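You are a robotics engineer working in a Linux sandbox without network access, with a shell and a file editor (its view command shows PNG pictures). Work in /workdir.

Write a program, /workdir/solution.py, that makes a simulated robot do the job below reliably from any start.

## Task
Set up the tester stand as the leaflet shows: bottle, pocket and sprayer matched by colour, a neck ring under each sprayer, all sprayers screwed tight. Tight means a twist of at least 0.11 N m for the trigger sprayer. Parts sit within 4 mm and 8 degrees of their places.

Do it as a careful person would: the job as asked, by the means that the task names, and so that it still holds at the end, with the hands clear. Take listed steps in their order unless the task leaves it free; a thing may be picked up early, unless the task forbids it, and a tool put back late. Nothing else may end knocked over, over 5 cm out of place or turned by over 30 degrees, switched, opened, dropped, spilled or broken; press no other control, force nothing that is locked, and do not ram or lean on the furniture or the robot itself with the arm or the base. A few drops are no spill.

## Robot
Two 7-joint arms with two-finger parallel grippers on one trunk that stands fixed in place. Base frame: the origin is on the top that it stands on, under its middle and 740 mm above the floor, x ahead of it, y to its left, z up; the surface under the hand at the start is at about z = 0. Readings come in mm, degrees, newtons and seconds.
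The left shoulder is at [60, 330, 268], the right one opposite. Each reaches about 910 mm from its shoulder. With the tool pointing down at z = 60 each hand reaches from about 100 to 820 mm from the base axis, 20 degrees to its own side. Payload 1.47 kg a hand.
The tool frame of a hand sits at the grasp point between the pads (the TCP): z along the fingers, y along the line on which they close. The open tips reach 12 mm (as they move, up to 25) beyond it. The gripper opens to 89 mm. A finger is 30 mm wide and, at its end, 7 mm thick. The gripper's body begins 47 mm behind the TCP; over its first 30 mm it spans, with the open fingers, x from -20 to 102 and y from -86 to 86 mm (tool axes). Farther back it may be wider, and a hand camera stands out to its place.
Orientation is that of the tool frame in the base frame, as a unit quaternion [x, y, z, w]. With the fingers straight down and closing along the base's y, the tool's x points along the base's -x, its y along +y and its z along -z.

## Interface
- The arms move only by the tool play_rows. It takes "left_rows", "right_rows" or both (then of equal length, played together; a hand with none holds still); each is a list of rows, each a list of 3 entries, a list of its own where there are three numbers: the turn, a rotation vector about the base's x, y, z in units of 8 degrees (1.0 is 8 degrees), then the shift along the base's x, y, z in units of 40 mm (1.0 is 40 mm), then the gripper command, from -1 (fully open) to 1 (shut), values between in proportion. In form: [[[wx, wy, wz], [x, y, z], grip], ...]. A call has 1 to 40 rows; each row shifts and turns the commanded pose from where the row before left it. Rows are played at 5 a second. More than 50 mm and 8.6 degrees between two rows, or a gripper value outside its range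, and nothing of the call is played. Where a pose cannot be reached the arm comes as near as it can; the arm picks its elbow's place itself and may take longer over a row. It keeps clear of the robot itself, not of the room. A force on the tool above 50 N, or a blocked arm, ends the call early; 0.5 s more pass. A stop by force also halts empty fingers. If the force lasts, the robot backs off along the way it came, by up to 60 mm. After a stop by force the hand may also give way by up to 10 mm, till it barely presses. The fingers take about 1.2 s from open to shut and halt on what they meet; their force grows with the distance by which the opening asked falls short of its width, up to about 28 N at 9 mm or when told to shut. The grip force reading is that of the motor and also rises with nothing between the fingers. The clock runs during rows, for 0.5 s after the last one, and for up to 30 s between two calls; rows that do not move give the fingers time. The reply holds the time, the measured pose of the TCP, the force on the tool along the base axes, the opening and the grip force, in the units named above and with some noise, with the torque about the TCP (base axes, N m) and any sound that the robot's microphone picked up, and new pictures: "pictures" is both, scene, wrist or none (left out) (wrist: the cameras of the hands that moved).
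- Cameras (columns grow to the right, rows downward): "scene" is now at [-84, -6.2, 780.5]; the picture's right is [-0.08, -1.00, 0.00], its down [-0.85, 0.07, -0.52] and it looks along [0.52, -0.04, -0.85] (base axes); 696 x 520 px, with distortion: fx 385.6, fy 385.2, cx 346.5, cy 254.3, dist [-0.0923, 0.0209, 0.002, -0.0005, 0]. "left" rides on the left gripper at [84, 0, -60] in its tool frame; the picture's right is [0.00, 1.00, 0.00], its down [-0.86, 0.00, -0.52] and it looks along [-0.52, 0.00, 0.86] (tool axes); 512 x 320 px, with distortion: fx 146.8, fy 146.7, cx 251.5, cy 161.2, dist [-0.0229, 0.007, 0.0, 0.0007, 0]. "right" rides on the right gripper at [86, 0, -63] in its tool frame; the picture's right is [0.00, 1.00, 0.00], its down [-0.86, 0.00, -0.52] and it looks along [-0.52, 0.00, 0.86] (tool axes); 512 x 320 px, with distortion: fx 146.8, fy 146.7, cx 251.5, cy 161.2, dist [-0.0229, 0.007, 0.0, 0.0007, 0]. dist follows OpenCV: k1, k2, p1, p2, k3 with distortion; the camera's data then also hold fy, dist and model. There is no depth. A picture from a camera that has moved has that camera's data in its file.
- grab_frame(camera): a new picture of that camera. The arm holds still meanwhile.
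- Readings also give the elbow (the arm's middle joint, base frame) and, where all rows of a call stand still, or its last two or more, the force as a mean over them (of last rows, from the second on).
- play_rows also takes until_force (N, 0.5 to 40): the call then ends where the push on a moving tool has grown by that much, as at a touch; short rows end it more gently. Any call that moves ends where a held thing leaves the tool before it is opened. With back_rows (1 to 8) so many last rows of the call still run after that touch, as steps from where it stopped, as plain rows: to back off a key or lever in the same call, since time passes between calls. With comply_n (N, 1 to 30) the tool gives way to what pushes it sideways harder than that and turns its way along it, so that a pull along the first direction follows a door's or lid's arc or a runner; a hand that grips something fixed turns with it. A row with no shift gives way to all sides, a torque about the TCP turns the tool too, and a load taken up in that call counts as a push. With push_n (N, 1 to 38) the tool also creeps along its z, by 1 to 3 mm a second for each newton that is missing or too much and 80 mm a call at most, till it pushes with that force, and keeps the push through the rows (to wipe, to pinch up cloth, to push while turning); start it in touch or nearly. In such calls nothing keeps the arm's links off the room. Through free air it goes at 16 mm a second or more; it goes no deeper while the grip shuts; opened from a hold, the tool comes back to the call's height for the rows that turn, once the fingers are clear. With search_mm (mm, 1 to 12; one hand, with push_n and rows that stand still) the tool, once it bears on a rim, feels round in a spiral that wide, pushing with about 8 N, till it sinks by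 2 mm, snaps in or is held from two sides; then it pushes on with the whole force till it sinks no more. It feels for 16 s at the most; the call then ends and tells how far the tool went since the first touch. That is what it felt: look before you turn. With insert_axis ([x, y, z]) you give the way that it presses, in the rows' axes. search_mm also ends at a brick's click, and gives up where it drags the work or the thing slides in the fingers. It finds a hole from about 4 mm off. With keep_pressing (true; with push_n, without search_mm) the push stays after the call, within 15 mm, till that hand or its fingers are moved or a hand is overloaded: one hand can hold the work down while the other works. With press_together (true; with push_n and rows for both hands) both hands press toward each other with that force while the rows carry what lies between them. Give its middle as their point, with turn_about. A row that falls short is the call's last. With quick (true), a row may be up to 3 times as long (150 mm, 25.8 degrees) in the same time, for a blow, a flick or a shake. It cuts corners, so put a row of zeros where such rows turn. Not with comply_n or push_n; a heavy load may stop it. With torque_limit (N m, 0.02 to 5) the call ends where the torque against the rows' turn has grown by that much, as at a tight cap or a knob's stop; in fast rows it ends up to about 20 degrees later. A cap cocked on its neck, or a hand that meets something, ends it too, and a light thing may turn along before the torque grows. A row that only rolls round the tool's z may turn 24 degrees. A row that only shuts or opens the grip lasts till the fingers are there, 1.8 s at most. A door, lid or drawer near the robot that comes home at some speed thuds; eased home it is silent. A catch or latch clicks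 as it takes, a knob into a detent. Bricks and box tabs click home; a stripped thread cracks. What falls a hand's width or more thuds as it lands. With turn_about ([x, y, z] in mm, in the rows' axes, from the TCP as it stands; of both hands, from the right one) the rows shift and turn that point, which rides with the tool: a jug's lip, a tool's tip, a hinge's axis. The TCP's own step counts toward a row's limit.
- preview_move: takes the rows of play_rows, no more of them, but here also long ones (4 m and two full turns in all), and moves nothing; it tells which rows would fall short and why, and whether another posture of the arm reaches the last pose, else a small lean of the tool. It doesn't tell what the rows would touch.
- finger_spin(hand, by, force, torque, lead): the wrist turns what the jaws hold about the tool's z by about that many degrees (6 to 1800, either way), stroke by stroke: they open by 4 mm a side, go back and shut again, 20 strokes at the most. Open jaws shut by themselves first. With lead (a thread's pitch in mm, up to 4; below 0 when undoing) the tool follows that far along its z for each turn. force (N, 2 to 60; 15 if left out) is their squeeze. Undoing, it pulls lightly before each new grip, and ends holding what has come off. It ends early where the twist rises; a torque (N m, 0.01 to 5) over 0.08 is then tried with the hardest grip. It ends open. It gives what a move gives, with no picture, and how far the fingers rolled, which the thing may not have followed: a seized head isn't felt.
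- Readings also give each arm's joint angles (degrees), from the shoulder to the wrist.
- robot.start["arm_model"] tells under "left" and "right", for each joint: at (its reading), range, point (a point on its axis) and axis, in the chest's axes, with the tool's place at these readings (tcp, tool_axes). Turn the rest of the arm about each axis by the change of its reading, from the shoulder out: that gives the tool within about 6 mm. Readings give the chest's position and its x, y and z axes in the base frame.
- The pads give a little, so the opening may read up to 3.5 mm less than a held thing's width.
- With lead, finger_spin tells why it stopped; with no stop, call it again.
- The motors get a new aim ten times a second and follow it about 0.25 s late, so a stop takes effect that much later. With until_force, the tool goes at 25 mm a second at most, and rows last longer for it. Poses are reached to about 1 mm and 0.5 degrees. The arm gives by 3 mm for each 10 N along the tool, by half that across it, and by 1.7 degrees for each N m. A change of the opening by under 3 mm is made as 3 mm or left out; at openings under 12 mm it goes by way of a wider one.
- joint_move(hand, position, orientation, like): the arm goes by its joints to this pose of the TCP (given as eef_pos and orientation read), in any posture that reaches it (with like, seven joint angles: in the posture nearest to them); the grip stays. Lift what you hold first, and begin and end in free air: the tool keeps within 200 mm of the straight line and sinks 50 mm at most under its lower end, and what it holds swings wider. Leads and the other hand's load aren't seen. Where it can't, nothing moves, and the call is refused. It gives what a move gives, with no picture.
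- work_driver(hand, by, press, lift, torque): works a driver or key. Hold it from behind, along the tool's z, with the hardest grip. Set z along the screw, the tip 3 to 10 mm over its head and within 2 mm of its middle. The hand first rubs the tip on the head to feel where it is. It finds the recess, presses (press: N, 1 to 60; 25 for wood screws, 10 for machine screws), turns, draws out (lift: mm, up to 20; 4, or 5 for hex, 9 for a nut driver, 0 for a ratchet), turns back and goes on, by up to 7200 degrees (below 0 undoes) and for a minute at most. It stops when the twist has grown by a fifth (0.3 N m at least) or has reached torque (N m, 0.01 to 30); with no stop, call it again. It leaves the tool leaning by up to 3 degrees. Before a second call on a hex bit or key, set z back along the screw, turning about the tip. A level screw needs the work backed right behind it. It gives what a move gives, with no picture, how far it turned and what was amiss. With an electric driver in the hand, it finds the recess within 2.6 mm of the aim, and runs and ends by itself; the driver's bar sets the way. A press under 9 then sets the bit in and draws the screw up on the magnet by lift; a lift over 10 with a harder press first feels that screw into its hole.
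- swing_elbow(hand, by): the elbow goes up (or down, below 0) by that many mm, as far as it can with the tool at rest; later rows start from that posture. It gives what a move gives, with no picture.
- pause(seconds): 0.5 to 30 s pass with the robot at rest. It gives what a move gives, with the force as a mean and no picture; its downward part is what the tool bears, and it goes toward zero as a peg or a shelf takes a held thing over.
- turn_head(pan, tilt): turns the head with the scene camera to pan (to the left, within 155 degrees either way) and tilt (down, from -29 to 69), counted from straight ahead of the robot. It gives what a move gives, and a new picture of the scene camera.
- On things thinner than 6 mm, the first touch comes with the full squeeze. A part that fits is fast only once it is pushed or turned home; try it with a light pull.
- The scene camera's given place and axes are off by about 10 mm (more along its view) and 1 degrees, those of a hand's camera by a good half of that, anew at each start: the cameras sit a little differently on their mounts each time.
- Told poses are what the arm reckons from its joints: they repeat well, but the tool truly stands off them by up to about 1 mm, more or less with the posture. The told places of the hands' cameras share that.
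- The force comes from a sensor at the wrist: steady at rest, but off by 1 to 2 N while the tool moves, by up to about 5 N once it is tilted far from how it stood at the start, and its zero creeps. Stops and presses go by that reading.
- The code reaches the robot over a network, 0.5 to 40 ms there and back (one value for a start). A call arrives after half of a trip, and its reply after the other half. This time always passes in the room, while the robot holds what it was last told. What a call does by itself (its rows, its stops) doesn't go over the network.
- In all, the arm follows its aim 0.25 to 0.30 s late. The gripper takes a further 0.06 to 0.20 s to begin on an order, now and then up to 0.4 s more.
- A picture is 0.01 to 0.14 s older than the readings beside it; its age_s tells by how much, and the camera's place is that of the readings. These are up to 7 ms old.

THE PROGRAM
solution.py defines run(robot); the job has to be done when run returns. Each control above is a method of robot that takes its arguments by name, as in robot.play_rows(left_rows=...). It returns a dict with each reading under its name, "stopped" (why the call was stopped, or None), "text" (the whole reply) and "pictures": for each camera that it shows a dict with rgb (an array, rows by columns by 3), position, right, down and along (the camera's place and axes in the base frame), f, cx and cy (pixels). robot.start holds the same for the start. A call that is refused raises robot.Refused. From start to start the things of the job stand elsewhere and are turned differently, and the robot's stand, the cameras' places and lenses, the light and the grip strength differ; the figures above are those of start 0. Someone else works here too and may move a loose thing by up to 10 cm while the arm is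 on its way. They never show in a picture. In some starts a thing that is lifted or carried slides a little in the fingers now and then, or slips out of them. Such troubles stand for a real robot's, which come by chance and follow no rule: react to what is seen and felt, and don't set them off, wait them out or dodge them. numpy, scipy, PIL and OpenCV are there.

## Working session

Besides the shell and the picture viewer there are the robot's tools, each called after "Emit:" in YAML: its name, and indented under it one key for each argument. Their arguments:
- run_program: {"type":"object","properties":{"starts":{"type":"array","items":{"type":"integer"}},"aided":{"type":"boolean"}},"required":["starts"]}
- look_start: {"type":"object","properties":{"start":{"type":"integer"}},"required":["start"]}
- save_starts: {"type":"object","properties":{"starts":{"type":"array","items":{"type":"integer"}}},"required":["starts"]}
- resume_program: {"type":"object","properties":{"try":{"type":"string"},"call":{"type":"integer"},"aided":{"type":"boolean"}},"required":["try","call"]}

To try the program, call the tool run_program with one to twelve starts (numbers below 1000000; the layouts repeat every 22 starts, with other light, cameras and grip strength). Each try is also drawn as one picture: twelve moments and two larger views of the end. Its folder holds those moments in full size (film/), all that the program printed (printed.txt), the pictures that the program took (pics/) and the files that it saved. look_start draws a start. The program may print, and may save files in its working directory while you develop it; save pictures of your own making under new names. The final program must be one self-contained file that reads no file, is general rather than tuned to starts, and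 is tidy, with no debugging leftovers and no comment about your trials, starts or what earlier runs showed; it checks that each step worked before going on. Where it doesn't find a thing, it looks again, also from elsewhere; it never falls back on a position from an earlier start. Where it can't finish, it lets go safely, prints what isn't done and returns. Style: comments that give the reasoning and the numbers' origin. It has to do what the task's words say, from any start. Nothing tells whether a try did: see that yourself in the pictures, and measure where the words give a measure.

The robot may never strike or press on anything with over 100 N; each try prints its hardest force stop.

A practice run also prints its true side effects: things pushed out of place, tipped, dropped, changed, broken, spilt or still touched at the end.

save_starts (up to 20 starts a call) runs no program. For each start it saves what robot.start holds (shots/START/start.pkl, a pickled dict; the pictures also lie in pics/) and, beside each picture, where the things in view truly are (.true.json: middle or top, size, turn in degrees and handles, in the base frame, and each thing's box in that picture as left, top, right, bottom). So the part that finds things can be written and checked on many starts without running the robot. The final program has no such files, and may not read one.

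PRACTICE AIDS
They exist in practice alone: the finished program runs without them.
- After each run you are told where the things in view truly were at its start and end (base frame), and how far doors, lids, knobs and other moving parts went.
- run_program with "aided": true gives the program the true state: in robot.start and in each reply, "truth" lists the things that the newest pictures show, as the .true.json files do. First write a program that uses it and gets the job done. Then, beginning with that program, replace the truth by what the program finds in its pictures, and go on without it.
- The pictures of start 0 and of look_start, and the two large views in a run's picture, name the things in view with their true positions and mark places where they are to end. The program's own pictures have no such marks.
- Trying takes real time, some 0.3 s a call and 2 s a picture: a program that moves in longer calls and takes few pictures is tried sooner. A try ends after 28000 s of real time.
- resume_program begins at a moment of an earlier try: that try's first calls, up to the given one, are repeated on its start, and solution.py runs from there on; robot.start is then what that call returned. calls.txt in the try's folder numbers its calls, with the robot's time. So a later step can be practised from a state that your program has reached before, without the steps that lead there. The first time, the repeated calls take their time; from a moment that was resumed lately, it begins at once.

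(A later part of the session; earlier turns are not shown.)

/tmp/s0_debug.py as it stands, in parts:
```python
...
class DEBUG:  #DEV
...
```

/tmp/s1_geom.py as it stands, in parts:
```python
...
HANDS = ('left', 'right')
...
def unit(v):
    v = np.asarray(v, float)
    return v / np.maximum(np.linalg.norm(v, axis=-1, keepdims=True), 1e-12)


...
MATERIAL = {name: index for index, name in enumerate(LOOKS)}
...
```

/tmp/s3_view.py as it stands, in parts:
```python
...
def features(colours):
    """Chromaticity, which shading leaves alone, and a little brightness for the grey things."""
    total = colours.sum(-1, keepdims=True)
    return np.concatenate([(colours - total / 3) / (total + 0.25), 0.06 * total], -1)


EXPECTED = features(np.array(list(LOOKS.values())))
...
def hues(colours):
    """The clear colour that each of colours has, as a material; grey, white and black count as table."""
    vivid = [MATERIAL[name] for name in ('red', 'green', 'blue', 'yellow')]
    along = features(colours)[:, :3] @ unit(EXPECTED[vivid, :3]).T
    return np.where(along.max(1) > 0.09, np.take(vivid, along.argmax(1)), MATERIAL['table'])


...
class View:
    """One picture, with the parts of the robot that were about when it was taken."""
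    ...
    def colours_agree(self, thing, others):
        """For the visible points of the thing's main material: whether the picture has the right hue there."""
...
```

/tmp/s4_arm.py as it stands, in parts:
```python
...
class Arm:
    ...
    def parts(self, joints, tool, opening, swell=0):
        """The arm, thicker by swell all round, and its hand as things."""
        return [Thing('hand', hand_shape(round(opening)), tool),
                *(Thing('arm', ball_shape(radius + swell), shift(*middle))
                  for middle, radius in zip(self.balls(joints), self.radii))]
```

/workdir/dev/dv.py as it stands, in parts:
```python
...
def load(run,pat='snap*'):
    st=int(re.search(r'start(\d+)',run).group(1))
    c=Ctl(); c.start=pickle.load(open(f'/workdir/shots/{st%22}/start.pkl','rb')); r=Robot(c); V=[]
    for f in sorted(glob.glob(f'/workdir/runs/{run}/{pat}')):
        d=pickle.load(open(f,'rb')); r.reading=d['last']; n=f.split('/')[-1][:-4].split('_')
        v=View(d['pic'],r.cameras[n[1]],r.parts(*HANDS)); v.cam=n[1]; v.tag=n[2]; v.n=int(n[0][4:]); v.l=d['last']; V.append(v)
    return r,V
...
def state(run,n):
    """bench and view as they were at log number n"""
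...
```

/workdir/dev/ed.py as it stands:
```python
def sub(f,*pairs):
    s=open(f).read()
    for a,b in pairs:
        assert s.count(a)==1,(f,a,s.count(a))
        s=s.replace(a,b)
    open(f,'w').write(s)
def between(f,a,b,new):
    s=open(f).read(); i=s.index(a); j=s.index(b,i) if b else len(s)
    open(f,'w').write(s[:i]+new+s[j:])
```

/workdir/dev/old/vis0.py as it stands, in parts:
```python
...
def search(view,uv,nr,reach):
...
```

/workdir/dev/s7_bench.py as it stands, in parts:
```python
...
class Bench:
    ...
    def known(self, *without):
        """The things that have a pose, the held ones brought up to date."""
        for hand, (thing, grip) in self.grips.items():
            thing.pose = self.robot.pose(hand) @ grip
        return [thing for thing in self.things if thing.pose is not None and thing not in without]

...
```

View /workdir/v/w1.png

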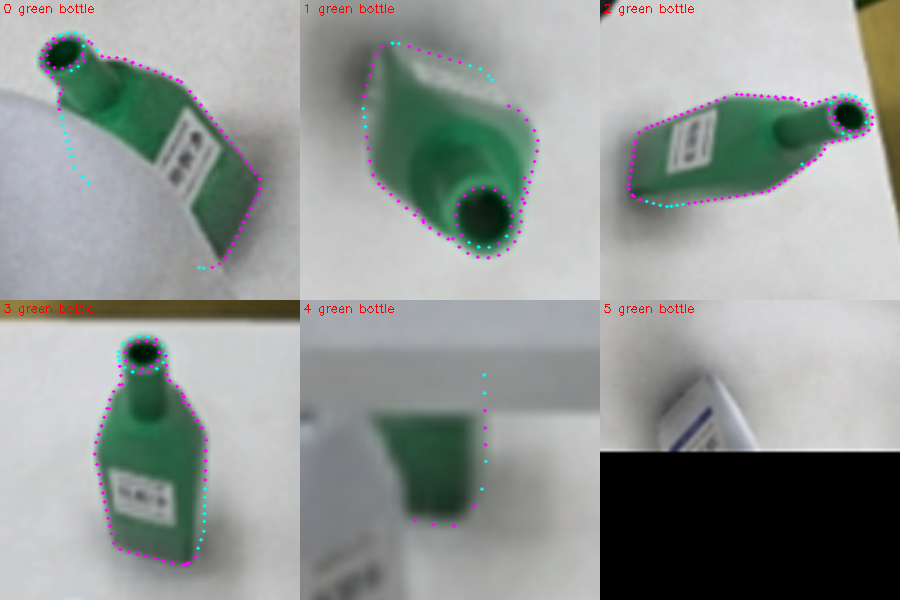

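```bash
cd /workdir/dev; export OMP_NUM_THREADS=1; grep -n "^LOOKS" -A6 s1_geom.py; cat > w3.py <<'E'
from dv import *
import s3_view, sys
DEBUG.save=False; DEBUG.log=lambda *a:None
vivid=[MATERIAL[n] for n in ('red','green','blue','yellow')]
print(np.linalg.norm(EXPECTED[vivid,:3],axis=1).round(3).tolist())
got=[]
h0=s3_view.hues
def h(c):
    if len(c)!=1: got.append(features(c)[:,:3]@unit(EXPECTED[vivid,:3]).T)
    return h0(c)
s3_view.hues=h
np.set_printoptions(precision=3)
for run in sys.argv[1:]:
    log=open(f'/workdir/runs/{run}/log.txt').read(); n=int(re.search(r'\[\s*(\d+)[^\n]*find leaflet',log).group(1))
    N=len(glob.glob(f'/workdir/runs/{run}/snap*'))
    r,b,_=state(run,N); V=[]
    for k in range(n):
        f=glob.glob(f'/workdir/runs/{run}/snap{k:03d}*')[0]; d=pickle.load(open(f,'rb')); r.reading=d['last']; cam=f.split('/')[-1].split('_')[1]
        V.append(View(d['pic'],r.cameras[cam],r.parts(*HANDS)))
    out=[]
    for t in (b.bottles['green'],b.sprayers['green'],b.bottles['blue'],b.bottles['white'],b.sprayers['white'],b.post):
        if t.pose is None: out.append(None); continue
        got.clear()
        for v in V: v.colours_agree(t,b.known(t))
        a=np.vstack(got)
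        if t.name.startswith(('green','blue')): out.append((np.percentile(a[:,1 if 'green' in t.name else 2],(15,30,50))*1000).astype(int).tolist())
        else: out.append((np.percentile(a.max(1),(50,85))*1000).astype(int).tolist())
    print(run,*out,flush=True)
E
(python w3.py $(head -12 /tmp/l.txt) > /tmp/a.txt 2>&1 &  python w3.py $(tail -n +13 /tmp/l.txt) > /tmp/b.txt 2>&1; wait); cat /tmp/a.txt; tail -n +2 /tmp/b.txt
```

```text
114:LOOKS = {'table': (1.0, 1.0, 1.0), 'white': (1.0, 1.0, 1.08), 'red': (0.72, 0.18, 0.16),
115-         'green': (0.14, 0.55, 0.36), 'blue': (0.15, 0.38, 0.75), 'yellow': (0.98, 0.8, 0.16),
116-         'slate': (0.42, 0.44, 0.5), 'steel': (0.88, 0.9, 0.94), 'post': (0.65, 0.66, 0.66),
117-         'paper': (1.0, 1.0, 0.97), 'dark': (0.15, 0.15, 0.15), 'print': (0.9, 0.9, 0.9), 'robot': (0.5, 0.5, 0.5)}
118-MATERIAL = {name: index for index, name in enumerate(LOOKS)}
119-
120-
[0.343, 0.223, 0.28, 0.278]
038_start23 [50, 82, 111] [99, 140, 173] [90, 143, 184] [16, 25] [24, 28] [5, 9]
038_start26 [75, 101, 126] [109, 163, 186] [109, 145, 180] [17, 26] [24, 28] [5, 12]
038_start27 [88, 117, 140] [90, 150, 185] [71, 124, 187] [18, 25] [22, 29] [4, 8]
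038_start28 [53, 85, 108] [112, 159, 184] [71, 113, 160] [15, 25] [22, 28] [4, 9]
038_start29 [81, 111, 137] [111, 150, 178] [103, 135, 165] [17, 24] [19, 23] [4, 9]
038_start30 [43, 84, 119] [97, 139, 174] [77, 119, 173] [22, 28] [19, 25] [6, 11]
038_start31 [72, 97, 121] [110, 156, 178] [96, 124, 147] [11, 21] [22, 25] [8, 13]
038_start32 [37, 78, 111] [84, 131, 171] [104, 144, 189] [17, 22] [20, 25] [4, 9]
038_start34 [54, 87, 115] [107, 163, 190] [86, 118, 147] [12, 24] [26, 31] [6, 12]
038_start35 [57, 97, 134] None [83, 134, 195] [17, 26] [179, 214] [5, 11]
038_start36 None [98, 151, 182] [107, 143, 191] [20, 28] [22, 26] [3, 8]
038_start37 [50, 78, 114] [111, 150, 178] [87, 137, 181] [16, 23] [16, 23] [4, 10]
039_start35 [59, 103, 135] [126, 166, 190] [84, 138, 194] [17, 26] [24, 30] [5, 12]
039_start39 [64, 101, 134] [128, 160, 185] [81, 132, 189] [19, 27] [18, 26] [6, 15]
039_start40 [46, 83, 112] [117, 157, 182] [110, 150, 195] [18, 25] [19, 25] [5, 11]
039_start41 [9, 88, 130] [100, 152, 181] [110, 145, 173] [18, 25] [23, 27] [5, 12]
039_start42 [50, 86, 115] [124, 161, 181] [130, 165, 203] [14, 17] [20, 24] [6, 12]
039_start43 [73, 104, 126] [105, 152, 183] [111, 163, 211] [21, 28] [23, 28] [4, 8]
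039_start44 [72, 109, 137] [123, 160, 187] [92, 134, 176] [15, 25] [21, 29] [6, 11]
039_start45 None [88, 125, 162] [86, 130, 173] [15, 25] [23, 27] [3, 6]
039_start46 [35, 73, 108] [123, 162, 190] [112, 146, 183] [12, 21] [20, 26] [5, 10]
039_start47 [77, 113, 136] [125, 171, 192] [117, 153, 194] [17, 25] [21, 25] [7, 12]
039_start55 [79, 106, 130] [72, 108, 144] [77, 132, 172] [18, 27] [20, 26] [5, 10]
039_start57 [49, 91, 127] [112, 162, 184] [84, 140, 192] [15, 24] [19, 25] [4, 9]
```

```bash
cd /workdir/dev; export OMP_NUM_THREADS=1; sed -e "s/for t in (b.bottles.*/for t in (b.stand,b.rack,b.leaflet):/" -e "s/(50,85)/(50,70,85)/" w3.py > w4.py; (python w4.py $(head -12 /tmp/l.txt) > /tmp/a.txt 2>&1 &  python w4.py $(tail -n +13 /tmp/l.txt) > /tmp/b.txt 2>&1; wait); cat /tmp/a.txt; tail -n +2 /tmp/b.txt
```

```text
[0.343, 0.223, 0.28, 0.278]
038_start23 [39, 46, 62] [15, 17, 19] [10, 15, 41]
038_start26 [36, 42, 59] [13, 16, 19] [8, 12, 35]
038_start27 [37, 42, 58] [13, 15, 17] [10, 14, 32]
038_start28 [39, 45, 58] [15, 18, 21] [8, 11, 30]
038_start29 [38, 43, 59] [13, 15, 17] [5, 10, 33]
038_start30 [36, 42, 57] [13, 18, 19] [7, 11, 42]
038_start31 [35, 42, 64] [13, 15, 17] [9, 12, 32]
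038_start32 [36, 41, 53] [11, 14, 16] [5, 8, 28]
038_start34 [36, 41, 58] [15, 18, 20] [10, 13, 33]
038_start35 [37, 43, 63] [13, 20, 34] [8, 12, 33]
038_start36 [37, 42, 55] [14, 17, 20] [8, 12, 30]
038_start37 [37, 41, 57] [16, 17, 19] [6, 10, 37]
039_start35 [39, 45, 64] [12, 16, 20] [8, 11, 31]
039_start39 [36, 42, 59] [14, 16, 18] [6, 9, 24]
039_start40 [33, 39, 55] [13, 15, 17] [6, 9, 32]
039_start41 [40, 44, 58] [16, 18, 20] [8, 11, 31]
039_start42 [39, 43, 53] [14, 16, 18] [5, 9, 32]
039_start43 [38, 44, 62] [16, 18, 20] [8, 12, 39]
039_start44 [37, 42, 60] [14, 17, 18] [9, 13, 32]
039_start45 [39, 44, 60] [14, 16, 18] [7, 11, 34]
039_start46 [38, 45, 56] [14, 16, 18] [6, 11, 36]
039_start47 [38, 43, 57] [13, 16, 20] [6, 11, 36]
039_start55 [39, 45, 62] [15, 17, 19] [6, 11, 30]
039_start57 [34, 40, 59] [9, 13, 16] [6, 11, 35]
```

```bash
cd /workdir/dev; export OMP_NUM_THREADS=1; python - <<'E'
from ed import sub
sub('s3_view.py',
('''    return np.where(along.max(1) > 0.09,''','''    # The bluish slate of the stand comes to about 0.04, the dull green of a bottle in the shade to 0.08.
    return np.where(along.max(1) > 0.055,'''))
E
(timeout 570 python regs.py 039_start45 038_start36 039_start35 038_start23 038_start31 039_start44 039_start41 039_start46 > /tmp/a.txt 2>&1 & timeout 570 python regs.py 039_start42 038_start32 038_start30 038_start37 039_start39 039_start40 039_start43 039_start47 > /tmp/b.txt 2>&1; wait); cat /tmp/a.txt /tmp/b.txt
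```

```text
039_start45 85s rack ([430.9, -350.3], 0.1) 0.7 again [] [] []
038_start36 71s rack ([429.7, -149.4], -0.3) 0.45 again [] [] [('rack', 0.45)]
039_start35 67s rack ([429.6, -354.9], -0.0) 0.56 again [] [] []
038_start23 93s rack ([429.7, -349.9], -0.1) 0.74 again [] [] []
038_start31 79s rack ([430.1, -50.6], -0.2) 0.52 again [] [] [('green sprayer', 0.54), ('rack', 0.52)]
039_start44 84s rack ([430.4, -349.8], -0.0) 0.58 again [] [] []
039_start41 75s rack ([379.4, -200.3], -0.2) 0.65 again [] [] [('green bottle', 0.52)]
039_start42 73s rack ([430.2, -249.0], 0.1) 0.62 again [] [] []
038_start32 70s rack ([380.5, -250.1], 0.0) 0.52 again [] [] [('rack', 0.52)]
038_start30 72s rack ([429.4, -350.6], -0.2) 0.58 again [] [] []
038_start37 87s rack ([380.0, -400.0], 0.0) 0.63 again [] [] []
039_start39 86s rack ([430.2, -48.8], 0.0) 0.61 again [] ['green sprayer 3.6'] []
039_start40 75s rack ([430.6, -349.9], 0.1) 0.58 again [] [] []
039_start43 85s rack ([429.8, -349.5], 0.1) 0.67 again [] [] []
```

```bash
cd /workdir/dev; cat s8_hands.py
```

```text
from s7_bench import *  #DEV

# ---------------------------------------------------------------- picking up and handing over

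# The tool's pose in the thing's frame, and whether the thing can be put in its place with this grasp.
Grasp = collections.namedtuple('Grasp', 'pose width cost placing')
BACK = shift(z=-80)     # from here the hand camera has the grasp point in the middle of its picture
NEAR = shift(z=-42)     # here the fingertips are just clear of the thing, whatever the grasp
# A grasp by one hand: its opening and posture, and from where (in the tool frame) it looks and goes in.
Pick = collections.namedtuple('Pick', 'hand grasp opening joints back', defaults=[None, BACK])
# How far each kind goes down from where it first meets its place.
ENTRY = {'bottle': POCKET_DEPTH, 'ring': MOUTH - SHOULDER, 'sprayer': TUBE + 3, 'post': SOCKET_DEPTH,
         'sign': SIGN_DEPTH}
HOVER = 12.0    # a held thing is measured this far over its place: more than it is likely to have slid
ODD = 100       # what an odd posture adds to a pick's cost: more than any usual pick costs
# Hand-overs are made low and in front of the stand if there is room, so that little can fall far.
MEETING_PLACES = [(x, y, z) for z in (230, 320, 410) for x in (260, 350, 440) for y in (0, -110, 110)]
MEETING_SWINGS = [turn(Z, yaw) @ turn(Y, -pitch) @ turn(X, roll)
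                  for pitch in (0, 30, -30, 60) for yaw, roll in ((0, 0), (0, 20), (0, -20), (25, 0), (-25, 0))]


def grasps_at(tips, approach, closing, width, yaws=(0,), tilts=(0,), cost=0.0, placing=False):
    """Grasps with the fingertips at tips, turned about the thing's z, and tilted both ways about the closing line.

    Tilted, the leading corner of a finger (30 mm wide) keeps that depth and moves toward the middle.
    """
    grasps = []
    for yaw, tilt, side in itertools.product(yaws, {*tilts, *np.negative(tilts)}, (1, -1)):
        axes, slope = np.eye(4), math.sin(math.radians(tilt))
        axes[:3, :3] = np.c_[np.cross(closing, approach) * side, closing * side, approach]
        pose = turn(Z, yaw) @ at(tips, axes) @ shift(12 * slope, 0, -15 * abs(slope)) @ turn(Y, tilt)
        grasps.append(Grasp(pose @ shift(z=-tip_depth(width)), width, cost + abs(tilt) / 15, placing))
    return grasps


@functools.cache
def grasps_of(kind):
    """Tilted grasps reach under the rack, and near an arm's foot, where its elbow cannot fold enough."""
    half_round, both_sides = range(0, 180, 15), (0, 180)
    if kind == 'bottle':        # by the neck; by the body if it has fallen over
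        return (grasps_at(Z * (SHOULDER + 3), -Z, Y, 24, half_round, (0, 20, 35), placing=True)
                + grasps_at((12, 0, 70), X, Y, 63.4, both_sides, (0, 30, 45))
                + grasps_at((0, 12, 70), Y, X, 42, both_sides, (0, 30, 45)))
    if kind == 'ring':          # upright, upside down and on its side
        return (grasps_at(Z * 3, -Z, Y, 39.5, half_round, (0, 15, 28), placing=True)
                + grasps_at(Z * 3, -Z, Y, 39.5, half_round, (45, 58))
                + grasps_at(Z * 15, Z, Y, 40.7, half_round, (0, 20, 35, 45, 58))
                + grasps_at((7, 0, 9), X, Y, 40, range(0, 360, 15), (0, 20))
                + grasps_at((-3, 0, 9), X, Z, 18, range(0, 360, 15), cost=1)
                + grasps_at((-11, 0, 9), X, Z, 18, range(0, 360, 15), cost=3))
    if kind == 'sprayer':
        # By the head from above. With the camera at the nozzle's end, the trigger would hide the tube.
        grasps = [grasp for grasp in grasps_at(Z * 29, -Z, Y, 26, placing=True) if grasp.pose[0, 0] > 0]
        # A lying one is taken by its tube, which leaves the head free for the other hand.
        for z, yaw, beyond in itertools.product((-30, -52, -74, -95), (0, 12, -12, 25, -25, 45, -45), (12, 7)):
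            grasps += grasps_at((0, beyond, z), Y, X, 4.2, (yaw, yaw + 180), (0, 20, 40, 60),
                                abs(yaw) / 12 + abs(z + 45) / 50 + 6 / beyond)
        for side, beyond in itertools.product((1, -1), (9, 2)):     # by the head, only to draw it into the open
            grasps += grasps_at((-8.4, beyond * side, 41), Y * side, X, 76, (0,), (0, 20, 40, 60), 6 + 4 / beyond)
            grasps += grasps_at((19, beyond * side, 27), Y * side, Z, 53.5, (0,), (0, 20, 40), 7 + 4 / beyond)
        return grasps
    if kind == 'post':
        grasps = [grasp for end in (1, -1) for grasp in grasps_at(Z * 92 * end, -Z * end, Y, 16, (0, 90), placing=True)]
        for z in (0, 35, -35, 70, -70):     # across, as it lies; near its middle it does not swing
            grasps += grasps_at((5, 0, z), X, Y, 16, range(0, 360, 90), (0, 25, 45), abs(z) / 40)
        return grasps
    # The sign: by its board, off the middle only to move it, and by its socket if it has fallen over.
    grasps = grasps_at(Z * 57, -Z, X, 4.6, tilts=(0, 20, 30, 40, 55), placing=True)
    for y in (25, -25, 48, -48):
        grasps += grasps_at((0, y, 62), -Z, X, 4.6, tilts=(0, 15, 30, 45), cost=1)
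    return grasps + grasps_at((7, 0, 10), X, Y, 24.7, both_sides, (0, 30, 45))


def points_down(tool, within):
    return lean(tool) > 180 - within


def off_the_table(tool, opening):
    return (carried_points(opening, None, 4.0) @ tool[2, :3]).min() + tool[2, 3] > 2.3


def untidiness(thing):
    """The rank of the way in which the thing lies; a way that is not listed ranks last."""
    ups = [unit(up) for up, _ in rests_of(thing)]
    near = [any((thing.pose @ alike)[2, :3] @ up > 0.95 for alike in ALIKE[thing.kind]) for up in ups]
    return (near + [True]).index(True)


def handiest_rest(thing, grip, opening):
    """The rank and pose of the handiest way in which the thing can be set down with this grip."""
    ups = list(enumerate(up for up, _ in rests_of(thing)))
    if thing.kind == 'ring':        # it is so flat that it falls back on its base from a slant of up to 67 degrees
        ups[1:1] = [(0, moved(turn(Y, slant), Z)) for slant in (25, 45)]
    for rank, up in ups:
        rest = resting(thing.shape, up)
        rest = min((rest @ alike for alike in ALIKE[thing.kind]), key=lambda pose: (pose @ inverse(grip))[2, 2])
        if points_down(rest @ inverse(grip), 66) and off_the_table(rest @ inverse(grip), opening):
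            return rank, rest
    return math.inf, None


def strain(joints):
    """Grows as the last joint nears its limit, the elbow folds up or straightens, or the wrist straightens."""
    return ((joints[6] / 130) ** 2 + max(joints[3] - 152, 0) / 6 + max(55 - joints[3], 0) / 15
            + max(25 - abs(joints[5]), 0) / 10)


def rights(thing, grasp):
    """Whether a bottle, ring or sign that has fallen over can be set down in a handier way with this grasp."""
    return (thing.kind in ('bottle', 'ring', 'sign')
            and handiest_rest(thing, inverse(grasp.pose), grasp.width)[0] < untidiness(thing))


class Hands:
    """Gets a thing into a hand that can put it in its place."""

    def __init__(self, bench):
        self.bench, self.robot = bench, bench.robot
        self.grasp = None       # how the thing in hand was gripped
        self.righting = False   # whether it was gripped only to be set down the right way up
        self.tried = []         # tool poses that were tried in this step and have not got it done
        self.misses = collections.Counter()     # how often the fingers did not get hold of each thing
        DEBUG.hands = self  #DEV

    # ------------------------------------------------------------ planning

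    def times_tried(self, tool):
        """What has failed is not simply repeated: tool poses near one that was tried count as the same."""
        return sum(apart(tool, pose) < 15 and angle_between(tool, pose) < 12 for pose in self.tried)

    def picks(self, hand, thing):
        """The grasps for which the hand has room and which its arm can reach, best first. Odd postures come last."""
        arm, space, ranked = self.robot.arms[hand], self.bench.space(hand, thing), []
        for grasp in grasps_of(thing.kind):
            tool = thing.pose @ grasp.pose
            for spare in (22, 12) if points_down(tool, 68) and off_the_table(tool, grasp.width) else ():
                opening = min(grasp.width + spare, WIDE)
                gap = space.gap(moved(tool, carried_points(opening, None, 4.0)), enough=12)
                for index, joints in enumerate([arm.posture(tool), *arm.odd_postures(tool)] if gap > 3.5 else ()):
                    if joints is not None and space.admits([joints], opening, 3):
                        cost = grasp.cost + 15 / min(gap, 12) + 20 / spare + strain(joints)
                        cost += 1.5 * self.times_tried(tool) + ODD * (index > 0)
                        ranked.append((cost, Pick(hand, grasp, opening, joints)))
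                if gap >= 12:
                    break
        return [pick for _, pick in sorted(ranked, key=lambda entry: entry[0])]

    def way_out(self, hand, thing, grasp, like):
        """The shifts by which the gripped thing comes free, or None: a sprayer may lie partly under the rack."""
        if lean(thing.pose) < 30:       # an upright sprayer's tube hangs in the rack
            return [Z * (TUBE + 15 if thing.kind == 'sprayer' else 10)]
        space, lifted = self.bench.space(hand, thing), raised(thing.pose @ grasp.pose, 10)
        joints, points = space.arm.posture(lifted, like), moved(inverse(grasp.pose), thing.shape.cloud(4.0)[0])
        for distance, azimuth in [(0, 0), *itertools.product((5, 12, 25, 55, 90, 140), range(0, 360, 20))]:
            aside = moved(turn(Z, azimuth), X * distance)
            corner = shift(*aside) @ lifted
            poses = leg(lifted, corner, 5) + leg(corner, raised(corner, 130), 5)
            # It may lie against something, so its first 10 mm do not count.
            if (all(space.gap(moved(pose, points), enough=4) > 3.5 for pose in poses if apart(pose, lifted) > 10)
                    and joints is not None and space.follow(joints, poses[::3], grasp.width, 3) is not None):
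                return [Z * 10, aside, Z * 130] if distance else [Z * 140]
        return None

    def with_a_way(self, hand, thing, picks):
        """Those of picks with a free way there and out again."""
        start, itself = self.robot.joints(hand), Space(self.robot.arms[hand], [thing])
        space, everything = self.bench.space(hand, thing), self.bench.space(hand)
        for pick in picks:
            tool = thing.pose @ pick.grasp.pose
            if not (itself.fits(tool, pick.opening, 1.5) and self.way_out(hand, thing, pick.grasp, pick.joints)):
                continue
            for ready in (tool @ BACK, raised(tool @ NEAR, 40)):        # the elbow may not fold enough for the first
                way = everything.route(start, ready, pick.opening, like=pick.joints)
                poses = leg(ready, tool @ NEAR) + leg(tool @ NEAR, tool)
                if way and space.follow(way.joints, poses, pick.opening, 3) is not None:
                    yield pick._replace(back=inverse(tool) @ ready)
                    break

    def placement(self, hand, thing, grip, goals):
        """Of the poses in which the thing may end, the one that this hand and grip reach most easily. Or None."""
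        arm, options = self.robot.arms[hand], []
        for goal in goals:
            tool = goal @ inverse(grip)
            above = raised(tool, ENTRY[thing.kind] + HOVER)
            joints = arm.posture(above) if points_down(tool, 70) else None
            if joints is not None:
                options.append((strain(joints), joints, leg(above, tool), goal))
        arm_parts = self.bench.parked_parts(other(hand))
        # The fingers go close by the things that carry the place.
        for _, joints, poses, goal in sorted(options, key=lambda option: option[0]):
            hosts = [host for host in self.bench.known() if np.linalg.norm((host.pose - goal)[:2, 3]) < 15]
            if self.bench.space(hand, thing, *hosts, arm_parts=arm_parts).follow(joints, poses, 50, 6) is not None:
                return goal
        return None

    def meetings(self, giver, thing, grip, opening, goals):
        """Ways for the other hand to take the thing over and place it, as (the giver's pose, the taker's pick)."""
        bench, taker, arms = self.bench, other(giver), self.robot.arms
        alone = Space(arms[taker], [Thing('hand', hand_shape(round(opening)), inverse(grip))])
        picks = [Pick(taker, grasp, grasp.width + 24) for grasp in grasps_of(thing.kind)
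                 if grasp.placing and not grasp.cost]
        picks = [pick for pick in picks if alone.fits(pick.grasp.pose, pick.opening, 4, table=False)
                 and self.placement(taker, thing, inverse(pick.grasp.pose), goals) is not None]
        # The farther apart the two hands, the better.
        picks.sort(key=lambda pick: -round(apart(pick.grasp.pose, inverse(grip)), -1))
        space = bench.space(giver, thing)
        for place, pick in itertools.product(MEETING_PLACES, picks[:4]):
            # The two tools make a V, each leaning toward its own side, with the giver's camera uppermost.
            tools = inverse(grip), pick.grasp.pose
            half = math.acos(np.clip(tools[0][:3, 2] @ tools[1][:3, 2], -1, 1)) / 2
            wanted = [(0, -arms[hand].side * math.sin(half), -math.cos(half)) for hand in (giver, taker)]
            square = turn(Rotation.align_vectors(wanted + [Z], [tools[0][:3, 2], tools[1][:3, 2], tools[0][:3, 0]],
                                                 (1, 1, 0.01))[0].as_rotvec(degrees=True))
            for swing in MEETING_SWINGS:
                pose = shift(*place) @ swing @ square @ shift(*-(tools[0] + tools[1])[:3, 3] / 2)
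                give, take = (pose @ tool for tool in tools)
                giving, ready = arms[giver].posture(give), arms[taker].posture(take @ BACK)
                if (giving is None or ready is None or max(strain(giving), strain(ready)) > 2 or self.times_tried(give)
                        or not space.admits([giving], opening, 20, thing.put(grip))):
                    continue
                room = bench.space(taker, thing, arm_parts=[MAST, *arms[giver].parts(giving, give, opening)])
                if (room.follow(ready, leg(take @ BACK, take), pick.opening, 4) is not None
                        and arms[giver].track(giving, leg(give, give @ BACK))):
                    yield give, pick

    def choose(self, things, goals):
        """The thing and pick that lead to one of goals in the fewest steps."""
        picks = functools.cache(self.picks)

        def options(suits, tries=2):
            for thing in things:
                for hand in self.bench.hands_for(thing.middle()):
                    suited = (pick for pick in picks(hand, thing)
                              if suits(thing, pick.grasp) and self.times_tried(thing.pose @ pick.grasp.pose) < tries)
                    for pick in itertools.islice(self.with_a_way(hand, thing, suited), 8):
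                        yield thing, pick, inverse(pick.grasp.pose)

        for thing, pick, grip in options(lambda thing, grasp: grasp.placing):
            if self.placement(pick.hand, thing, grip, goals) is not None:
                return thing, pick
        for thing, pick, _ in options(rights):
            return thing, pick
        for thing, pick, grip in options(lambda thing, grasp: not grasp.placing):
            if any(self.meetings(pick.hand, thing, grip, pick.grasp.width, goals)):
                return thing, pick
        for thing, pick, _ in options(lambda thing, grasp: True, math.inf):       # to move it to a better spot
            return thing, pick
        raise HemmedIn(f'no hand can get at the {things[0].name}')

    def in_the_way(self, thing):
        """The loose neighbours without any one of which a hand could get at the thing."""
        found = []
        for neighbour in self.bench.known(thing, *self.bench.fixed):
            if cdist(neighbour.points(), thing.points()).min() < 150:
                pose, neighbour.pose = neighbour.pose, None
                if any(any(self.with_a_way(hand, thing, self.picks(hand, thing))) for hand in HANDS):
                    found.append(neighbour)
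                neighbour.pose = pose
        return found

    # ------------------------------------------------------------ doing

    def grip(self, hand, thing, grasp):
        """Goes in, the last of it by touch, and shuts the fingers."""
        robot, tool = self.robot, thing.pose @ grasp.pose
        robot.go(hand, tool @ NEAR, exact=True)
        if robot.touch(hand, tool, 5) and apart(robot.pose(hand), tool) > 3:
            robot.go(hand, tool @ NEAR)
            raise Trouble(f'the {hand} hand touched something on its way to the {thing.name}')
        opening = robot.asked[hand]
        robot.open_to(hand, max(grasp.width - 12, 0))       # 9 mm short of the width gives the full force
        DEBUG.log('  gripped', thing.name, robot.opening(hand), robot.force(hand), (inverse(robot.pose(hand)) @ tool)[:3, 3])  #DEV
        # The pads give by up to 3.5 mm.
        if not max(grasp.width - 5, 0.5) < robot.opening(hand) < grasp.width + 4:
            robot.open_to(hand, opening)
            robot.go(hand, tool @ NEAR)
            raise Trouble(f'the {hand} hand did not get hold of the {thing.name}')
        # Shutting, the pads draw the thing to the middle between them and turn it square to them.
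        missed = inverse(robot.pose(hand)) @ tool
        remaining = twist(np.r_[missed[:3, 3], rotvec(missed)] * (1, 0, 1, 0, 1, 0))
        self.grasp, self.bench.grips[hand] = grasp, (thing, remaining @ inverse(grasp.pose))

    def take(self, things, goals):
        """Grips one of things and tells with which hand. It looks again on arrival, as things get moved."""
        bench, robot = self.bench, self.robot
        for _ in range(5):
            if all(thing.pose is None for thing in things):
                bench.seek(things[0])
            bench.seek_all()
            located = [thing for thing in things if thing.pose is not None]
            if not located:
                continue
            thing, (hand, grasp, opening, like, back) = self.choose(located, goals)
            DEBUG.tag = 'pick'; DEBUG.log('pick', thing.name, hand, (thing.pose @ grasp.pose)[:3, 3], f'tilt {180 - lean(thing.pose @ grasp.pose):.0f}', opening, grasp.cost, like.round())  #DEV
            planned = thing.pose
            self.tried.append(planned @ grasp.pose)
            robot.open_to(hand, opening)
            bench.travel(hand, planned @ grasp.pose @ back, like)
            views = [robot.view(hand)]
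            if not bench.refresh(views, thing):
                if thing.pose is not None:      # else it may just show badly from here, so this counts as a try
                    self.tried.pop()
                bench.find(views, around(planned[:3, 3], 300))
            elif (offset(thing, planned, thing.pose) < 10
                  and bench.space(hand, thing).fits(thing.pose @ grasp.pose, opening, 2)):
                self.righting = rights(thing, grasp)
                try:
                    self.grip(hand, thing, grasp)
                    return hand
                except Trouble:
                    self.misses[thing] += 1
                    if self.misses[thing] % 2 == 0:     # it is not where it seems to be, and is sought anew
                        bench.forget(thing)
                    raise
        raise Trouble(f'the {things[0].name} was never where it had been seen')

    def pick_up(self, things, goals):
        """Lifts one of things by touch, and puts it back if it catches on something. Tells with which hand."""
        hand = self.take(things, goals)
        robot, thing, way = self.robot, self.bench.grips[hand][0], []
        for step in self.way_out(hand, thing, self.grasp, robot.joints(hand)) or [Z * 140]:
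            DEBUG.log('  way out', step) if not step[2] else 0  #DEV
            way.append(robot.pose(hand))
            if robot.touch(hand, shift(*step) @ way[-1], 8):
                if robot.holds(hand):
                    for pose in reversed(way):
                        robot.touch(hand, pose, 5)
                    self.let_go(hand)
                raise Trouble(f'the {thing.name} did not come free')
        return hand

    def let_go(self, hand):
        """Opens by 10 mm a side and draws back along the fingers."""
        self.bench.known()
        del self.bench.grips[hand]
        self.robot.open_to(hand, min(self.robot.opening(hand) + 20, WIDE))
        with contextlib.suppress(Balked):       # the other arm may be in the way of the last of it
            self.robot.go(hand, self.robot.pose(hand) @ shift(z=-60))

    def hand_over(self, giver, goals):
        """The other hand measures the held thing and takes it over. Tells whether there was a way."""
        bench, robot, taker = self.bench, self.robot, other(giver)
        thing, grip = bench.grips[giver]
        bench.park(taker)
        space = bench.space(giver)
        for give, pick in self.meetings(giver, thing, grip, robot.opening(giver), goals):
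            if bench.route(giver, give, space):
                break
        else:
            return False
        DEBUG.tag = 'over'; DEBUG.log('hand over', thing.name, give[:3, 3])  #DEV
        self.tried.append(give)
        robot.open_to(taker, pick.opening)
        bench.travel(giver, give)
        for _ in range(3):
            ready = robot.pose(giver) @ bench.grips[giver][1] @ pick.grasp.pose @ BACK
            bench.travel(taker, ready)
            bench.measure(giver, [robot.view(taker)], ACROSS_HAND)
            if apart(thing.pose @ pick.grasp.pose @ BACK, ready) < 10:
                break
        self.grip(taker, thing, pick.grasp)
        self.let_go(giver)
        bench.park(giver)
        return True

    def set_down(self, hand):
        """Puts the held thing on a free spot that both hands reach with ease, or an upright sprayer in the rack."""
        bench, robot = self.bench, self.robot
        thing, grip = bench.grips[hand]
        space, rest = bench.space(hand), handiest_rest(thing, grip, robot.opening(hand))[1]
        if rest is None:
            hover = TUBE + HOVER
            poses = sorted((hole for hole in bench.rack_holes() if space.gap(moved(hole, [Z * 30])) > 25),
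                           key=lambda hole: -apart(hole, thing.pose))
        else:
            hover, spots = 25, sorted(itertools.product(range(140, 580, 40), range(-520, 560, 40)),
                                      key=lambda spot: math.dist(spot, (260, 0)))
            poses = (shift(*spot) @ turn(Z, yaw) @ rest for spot in spots for yaw in range(0, 360, 45))
            poses = (pose for pose in poses if space.gap(thing.put(pose).points(), enough=50) > 45)
        for tool in (pose @ inverse(grip) for pose in poses):
            joints = None if self.times_tried(tool) else space.arm.posture(tool)
            if joints is not None and strain(joints) < 2 and bench.route(hand, raised(tool, hover), space):
                DEBUG.log('set down', thing.name, (tool @ grip)[:3, 3], f'lean {lean(tool @ grip):.0f}')  #DEV
                self.tried.append(tool)
                bench.travel(hand, raised(tool, hover))
                robot.touch(hand, raised(tool, -1), 3)
                if apart(robot.pose(hand), tool) > 15:
                    raise Trouble(f'the {thing.name} met something on its way down')
                self.let_go(hand)
                if thing.kind == 'ring':        # it rocks or rolls to rest, so it is looked for anew
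                    bench.forget(thing)
                return
        raise Trouble(f'there is no free spot for the {thing.name}')

    def fetch(self, things, goals):
        """Gives the hand that holds one of things, and the pose among goals in which it can put it."""
        bench = self.bench
        for _ in range(7):
            try:
                hand = next(iter(bench.grips), None) or self.pick_up(things, goals)
            except HemmedIn:
                neighbours = [each for thing in things if thing.pose is not None for each in self.in_the_way(thing)]
                if not neighbours:
                    raise
                hand = self.pick_up(neighbours, [])
            wanted = bench.grips[hand][0] in things
            goal = self.placement(hand, *bench.grips[hand], goals) if wanted and self.grasp.placing else None
            if goal is not None:
                return hand, goal
            if not wanted or self.grasp.placing or self.righting or not self.hand_over(hand, goals):
                self.set_down(hand)
        raise Trouble(f'no hand gets the {things[0].name} to its place')

    def recover(self):
        """After trouble: notes what has left the fingers, frees what is not carried and gets the hands some room."""
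        bench, robot = self.bench, self.robot
        robot.call('pause', seconds=2)      # for what fell to come to rest
        bench.known()
        for hand in HANDS:
            if hand in bench.grips:
                robot.open_to(hand, robot.asked[hand])      # a stop halts the fingers; empty ones now shut
            if hand in bench.grips and not robot.holds(hand):
                DEBUG.log('  dropped', robot.pose(hand)[:3, 3], [(t['centre'], t['tilt']) for t in DEBUG.truth if bench.grips[hand][0].kind in t['name']])  #DEV
                bench.forget(bench.grips.pop(hand)[0])
            elif hand not in bench.grips and robot.holds(hand):
                robot.open_to(hand, min(robot.opening(hand) + 16, WIDE))
        if len(bench.grips) == 2:       # the giver's grasp is the older one
            self.let_go(next(iter(bench.grips)))
        for hand in HANDS:
            space = bench.space(hand, arm_parts=[MAST])
            if not space.fits(robot.pose(hand), robot.opening(hand), 10, bench.load(hand)):
                bench.back_off(hand)
```

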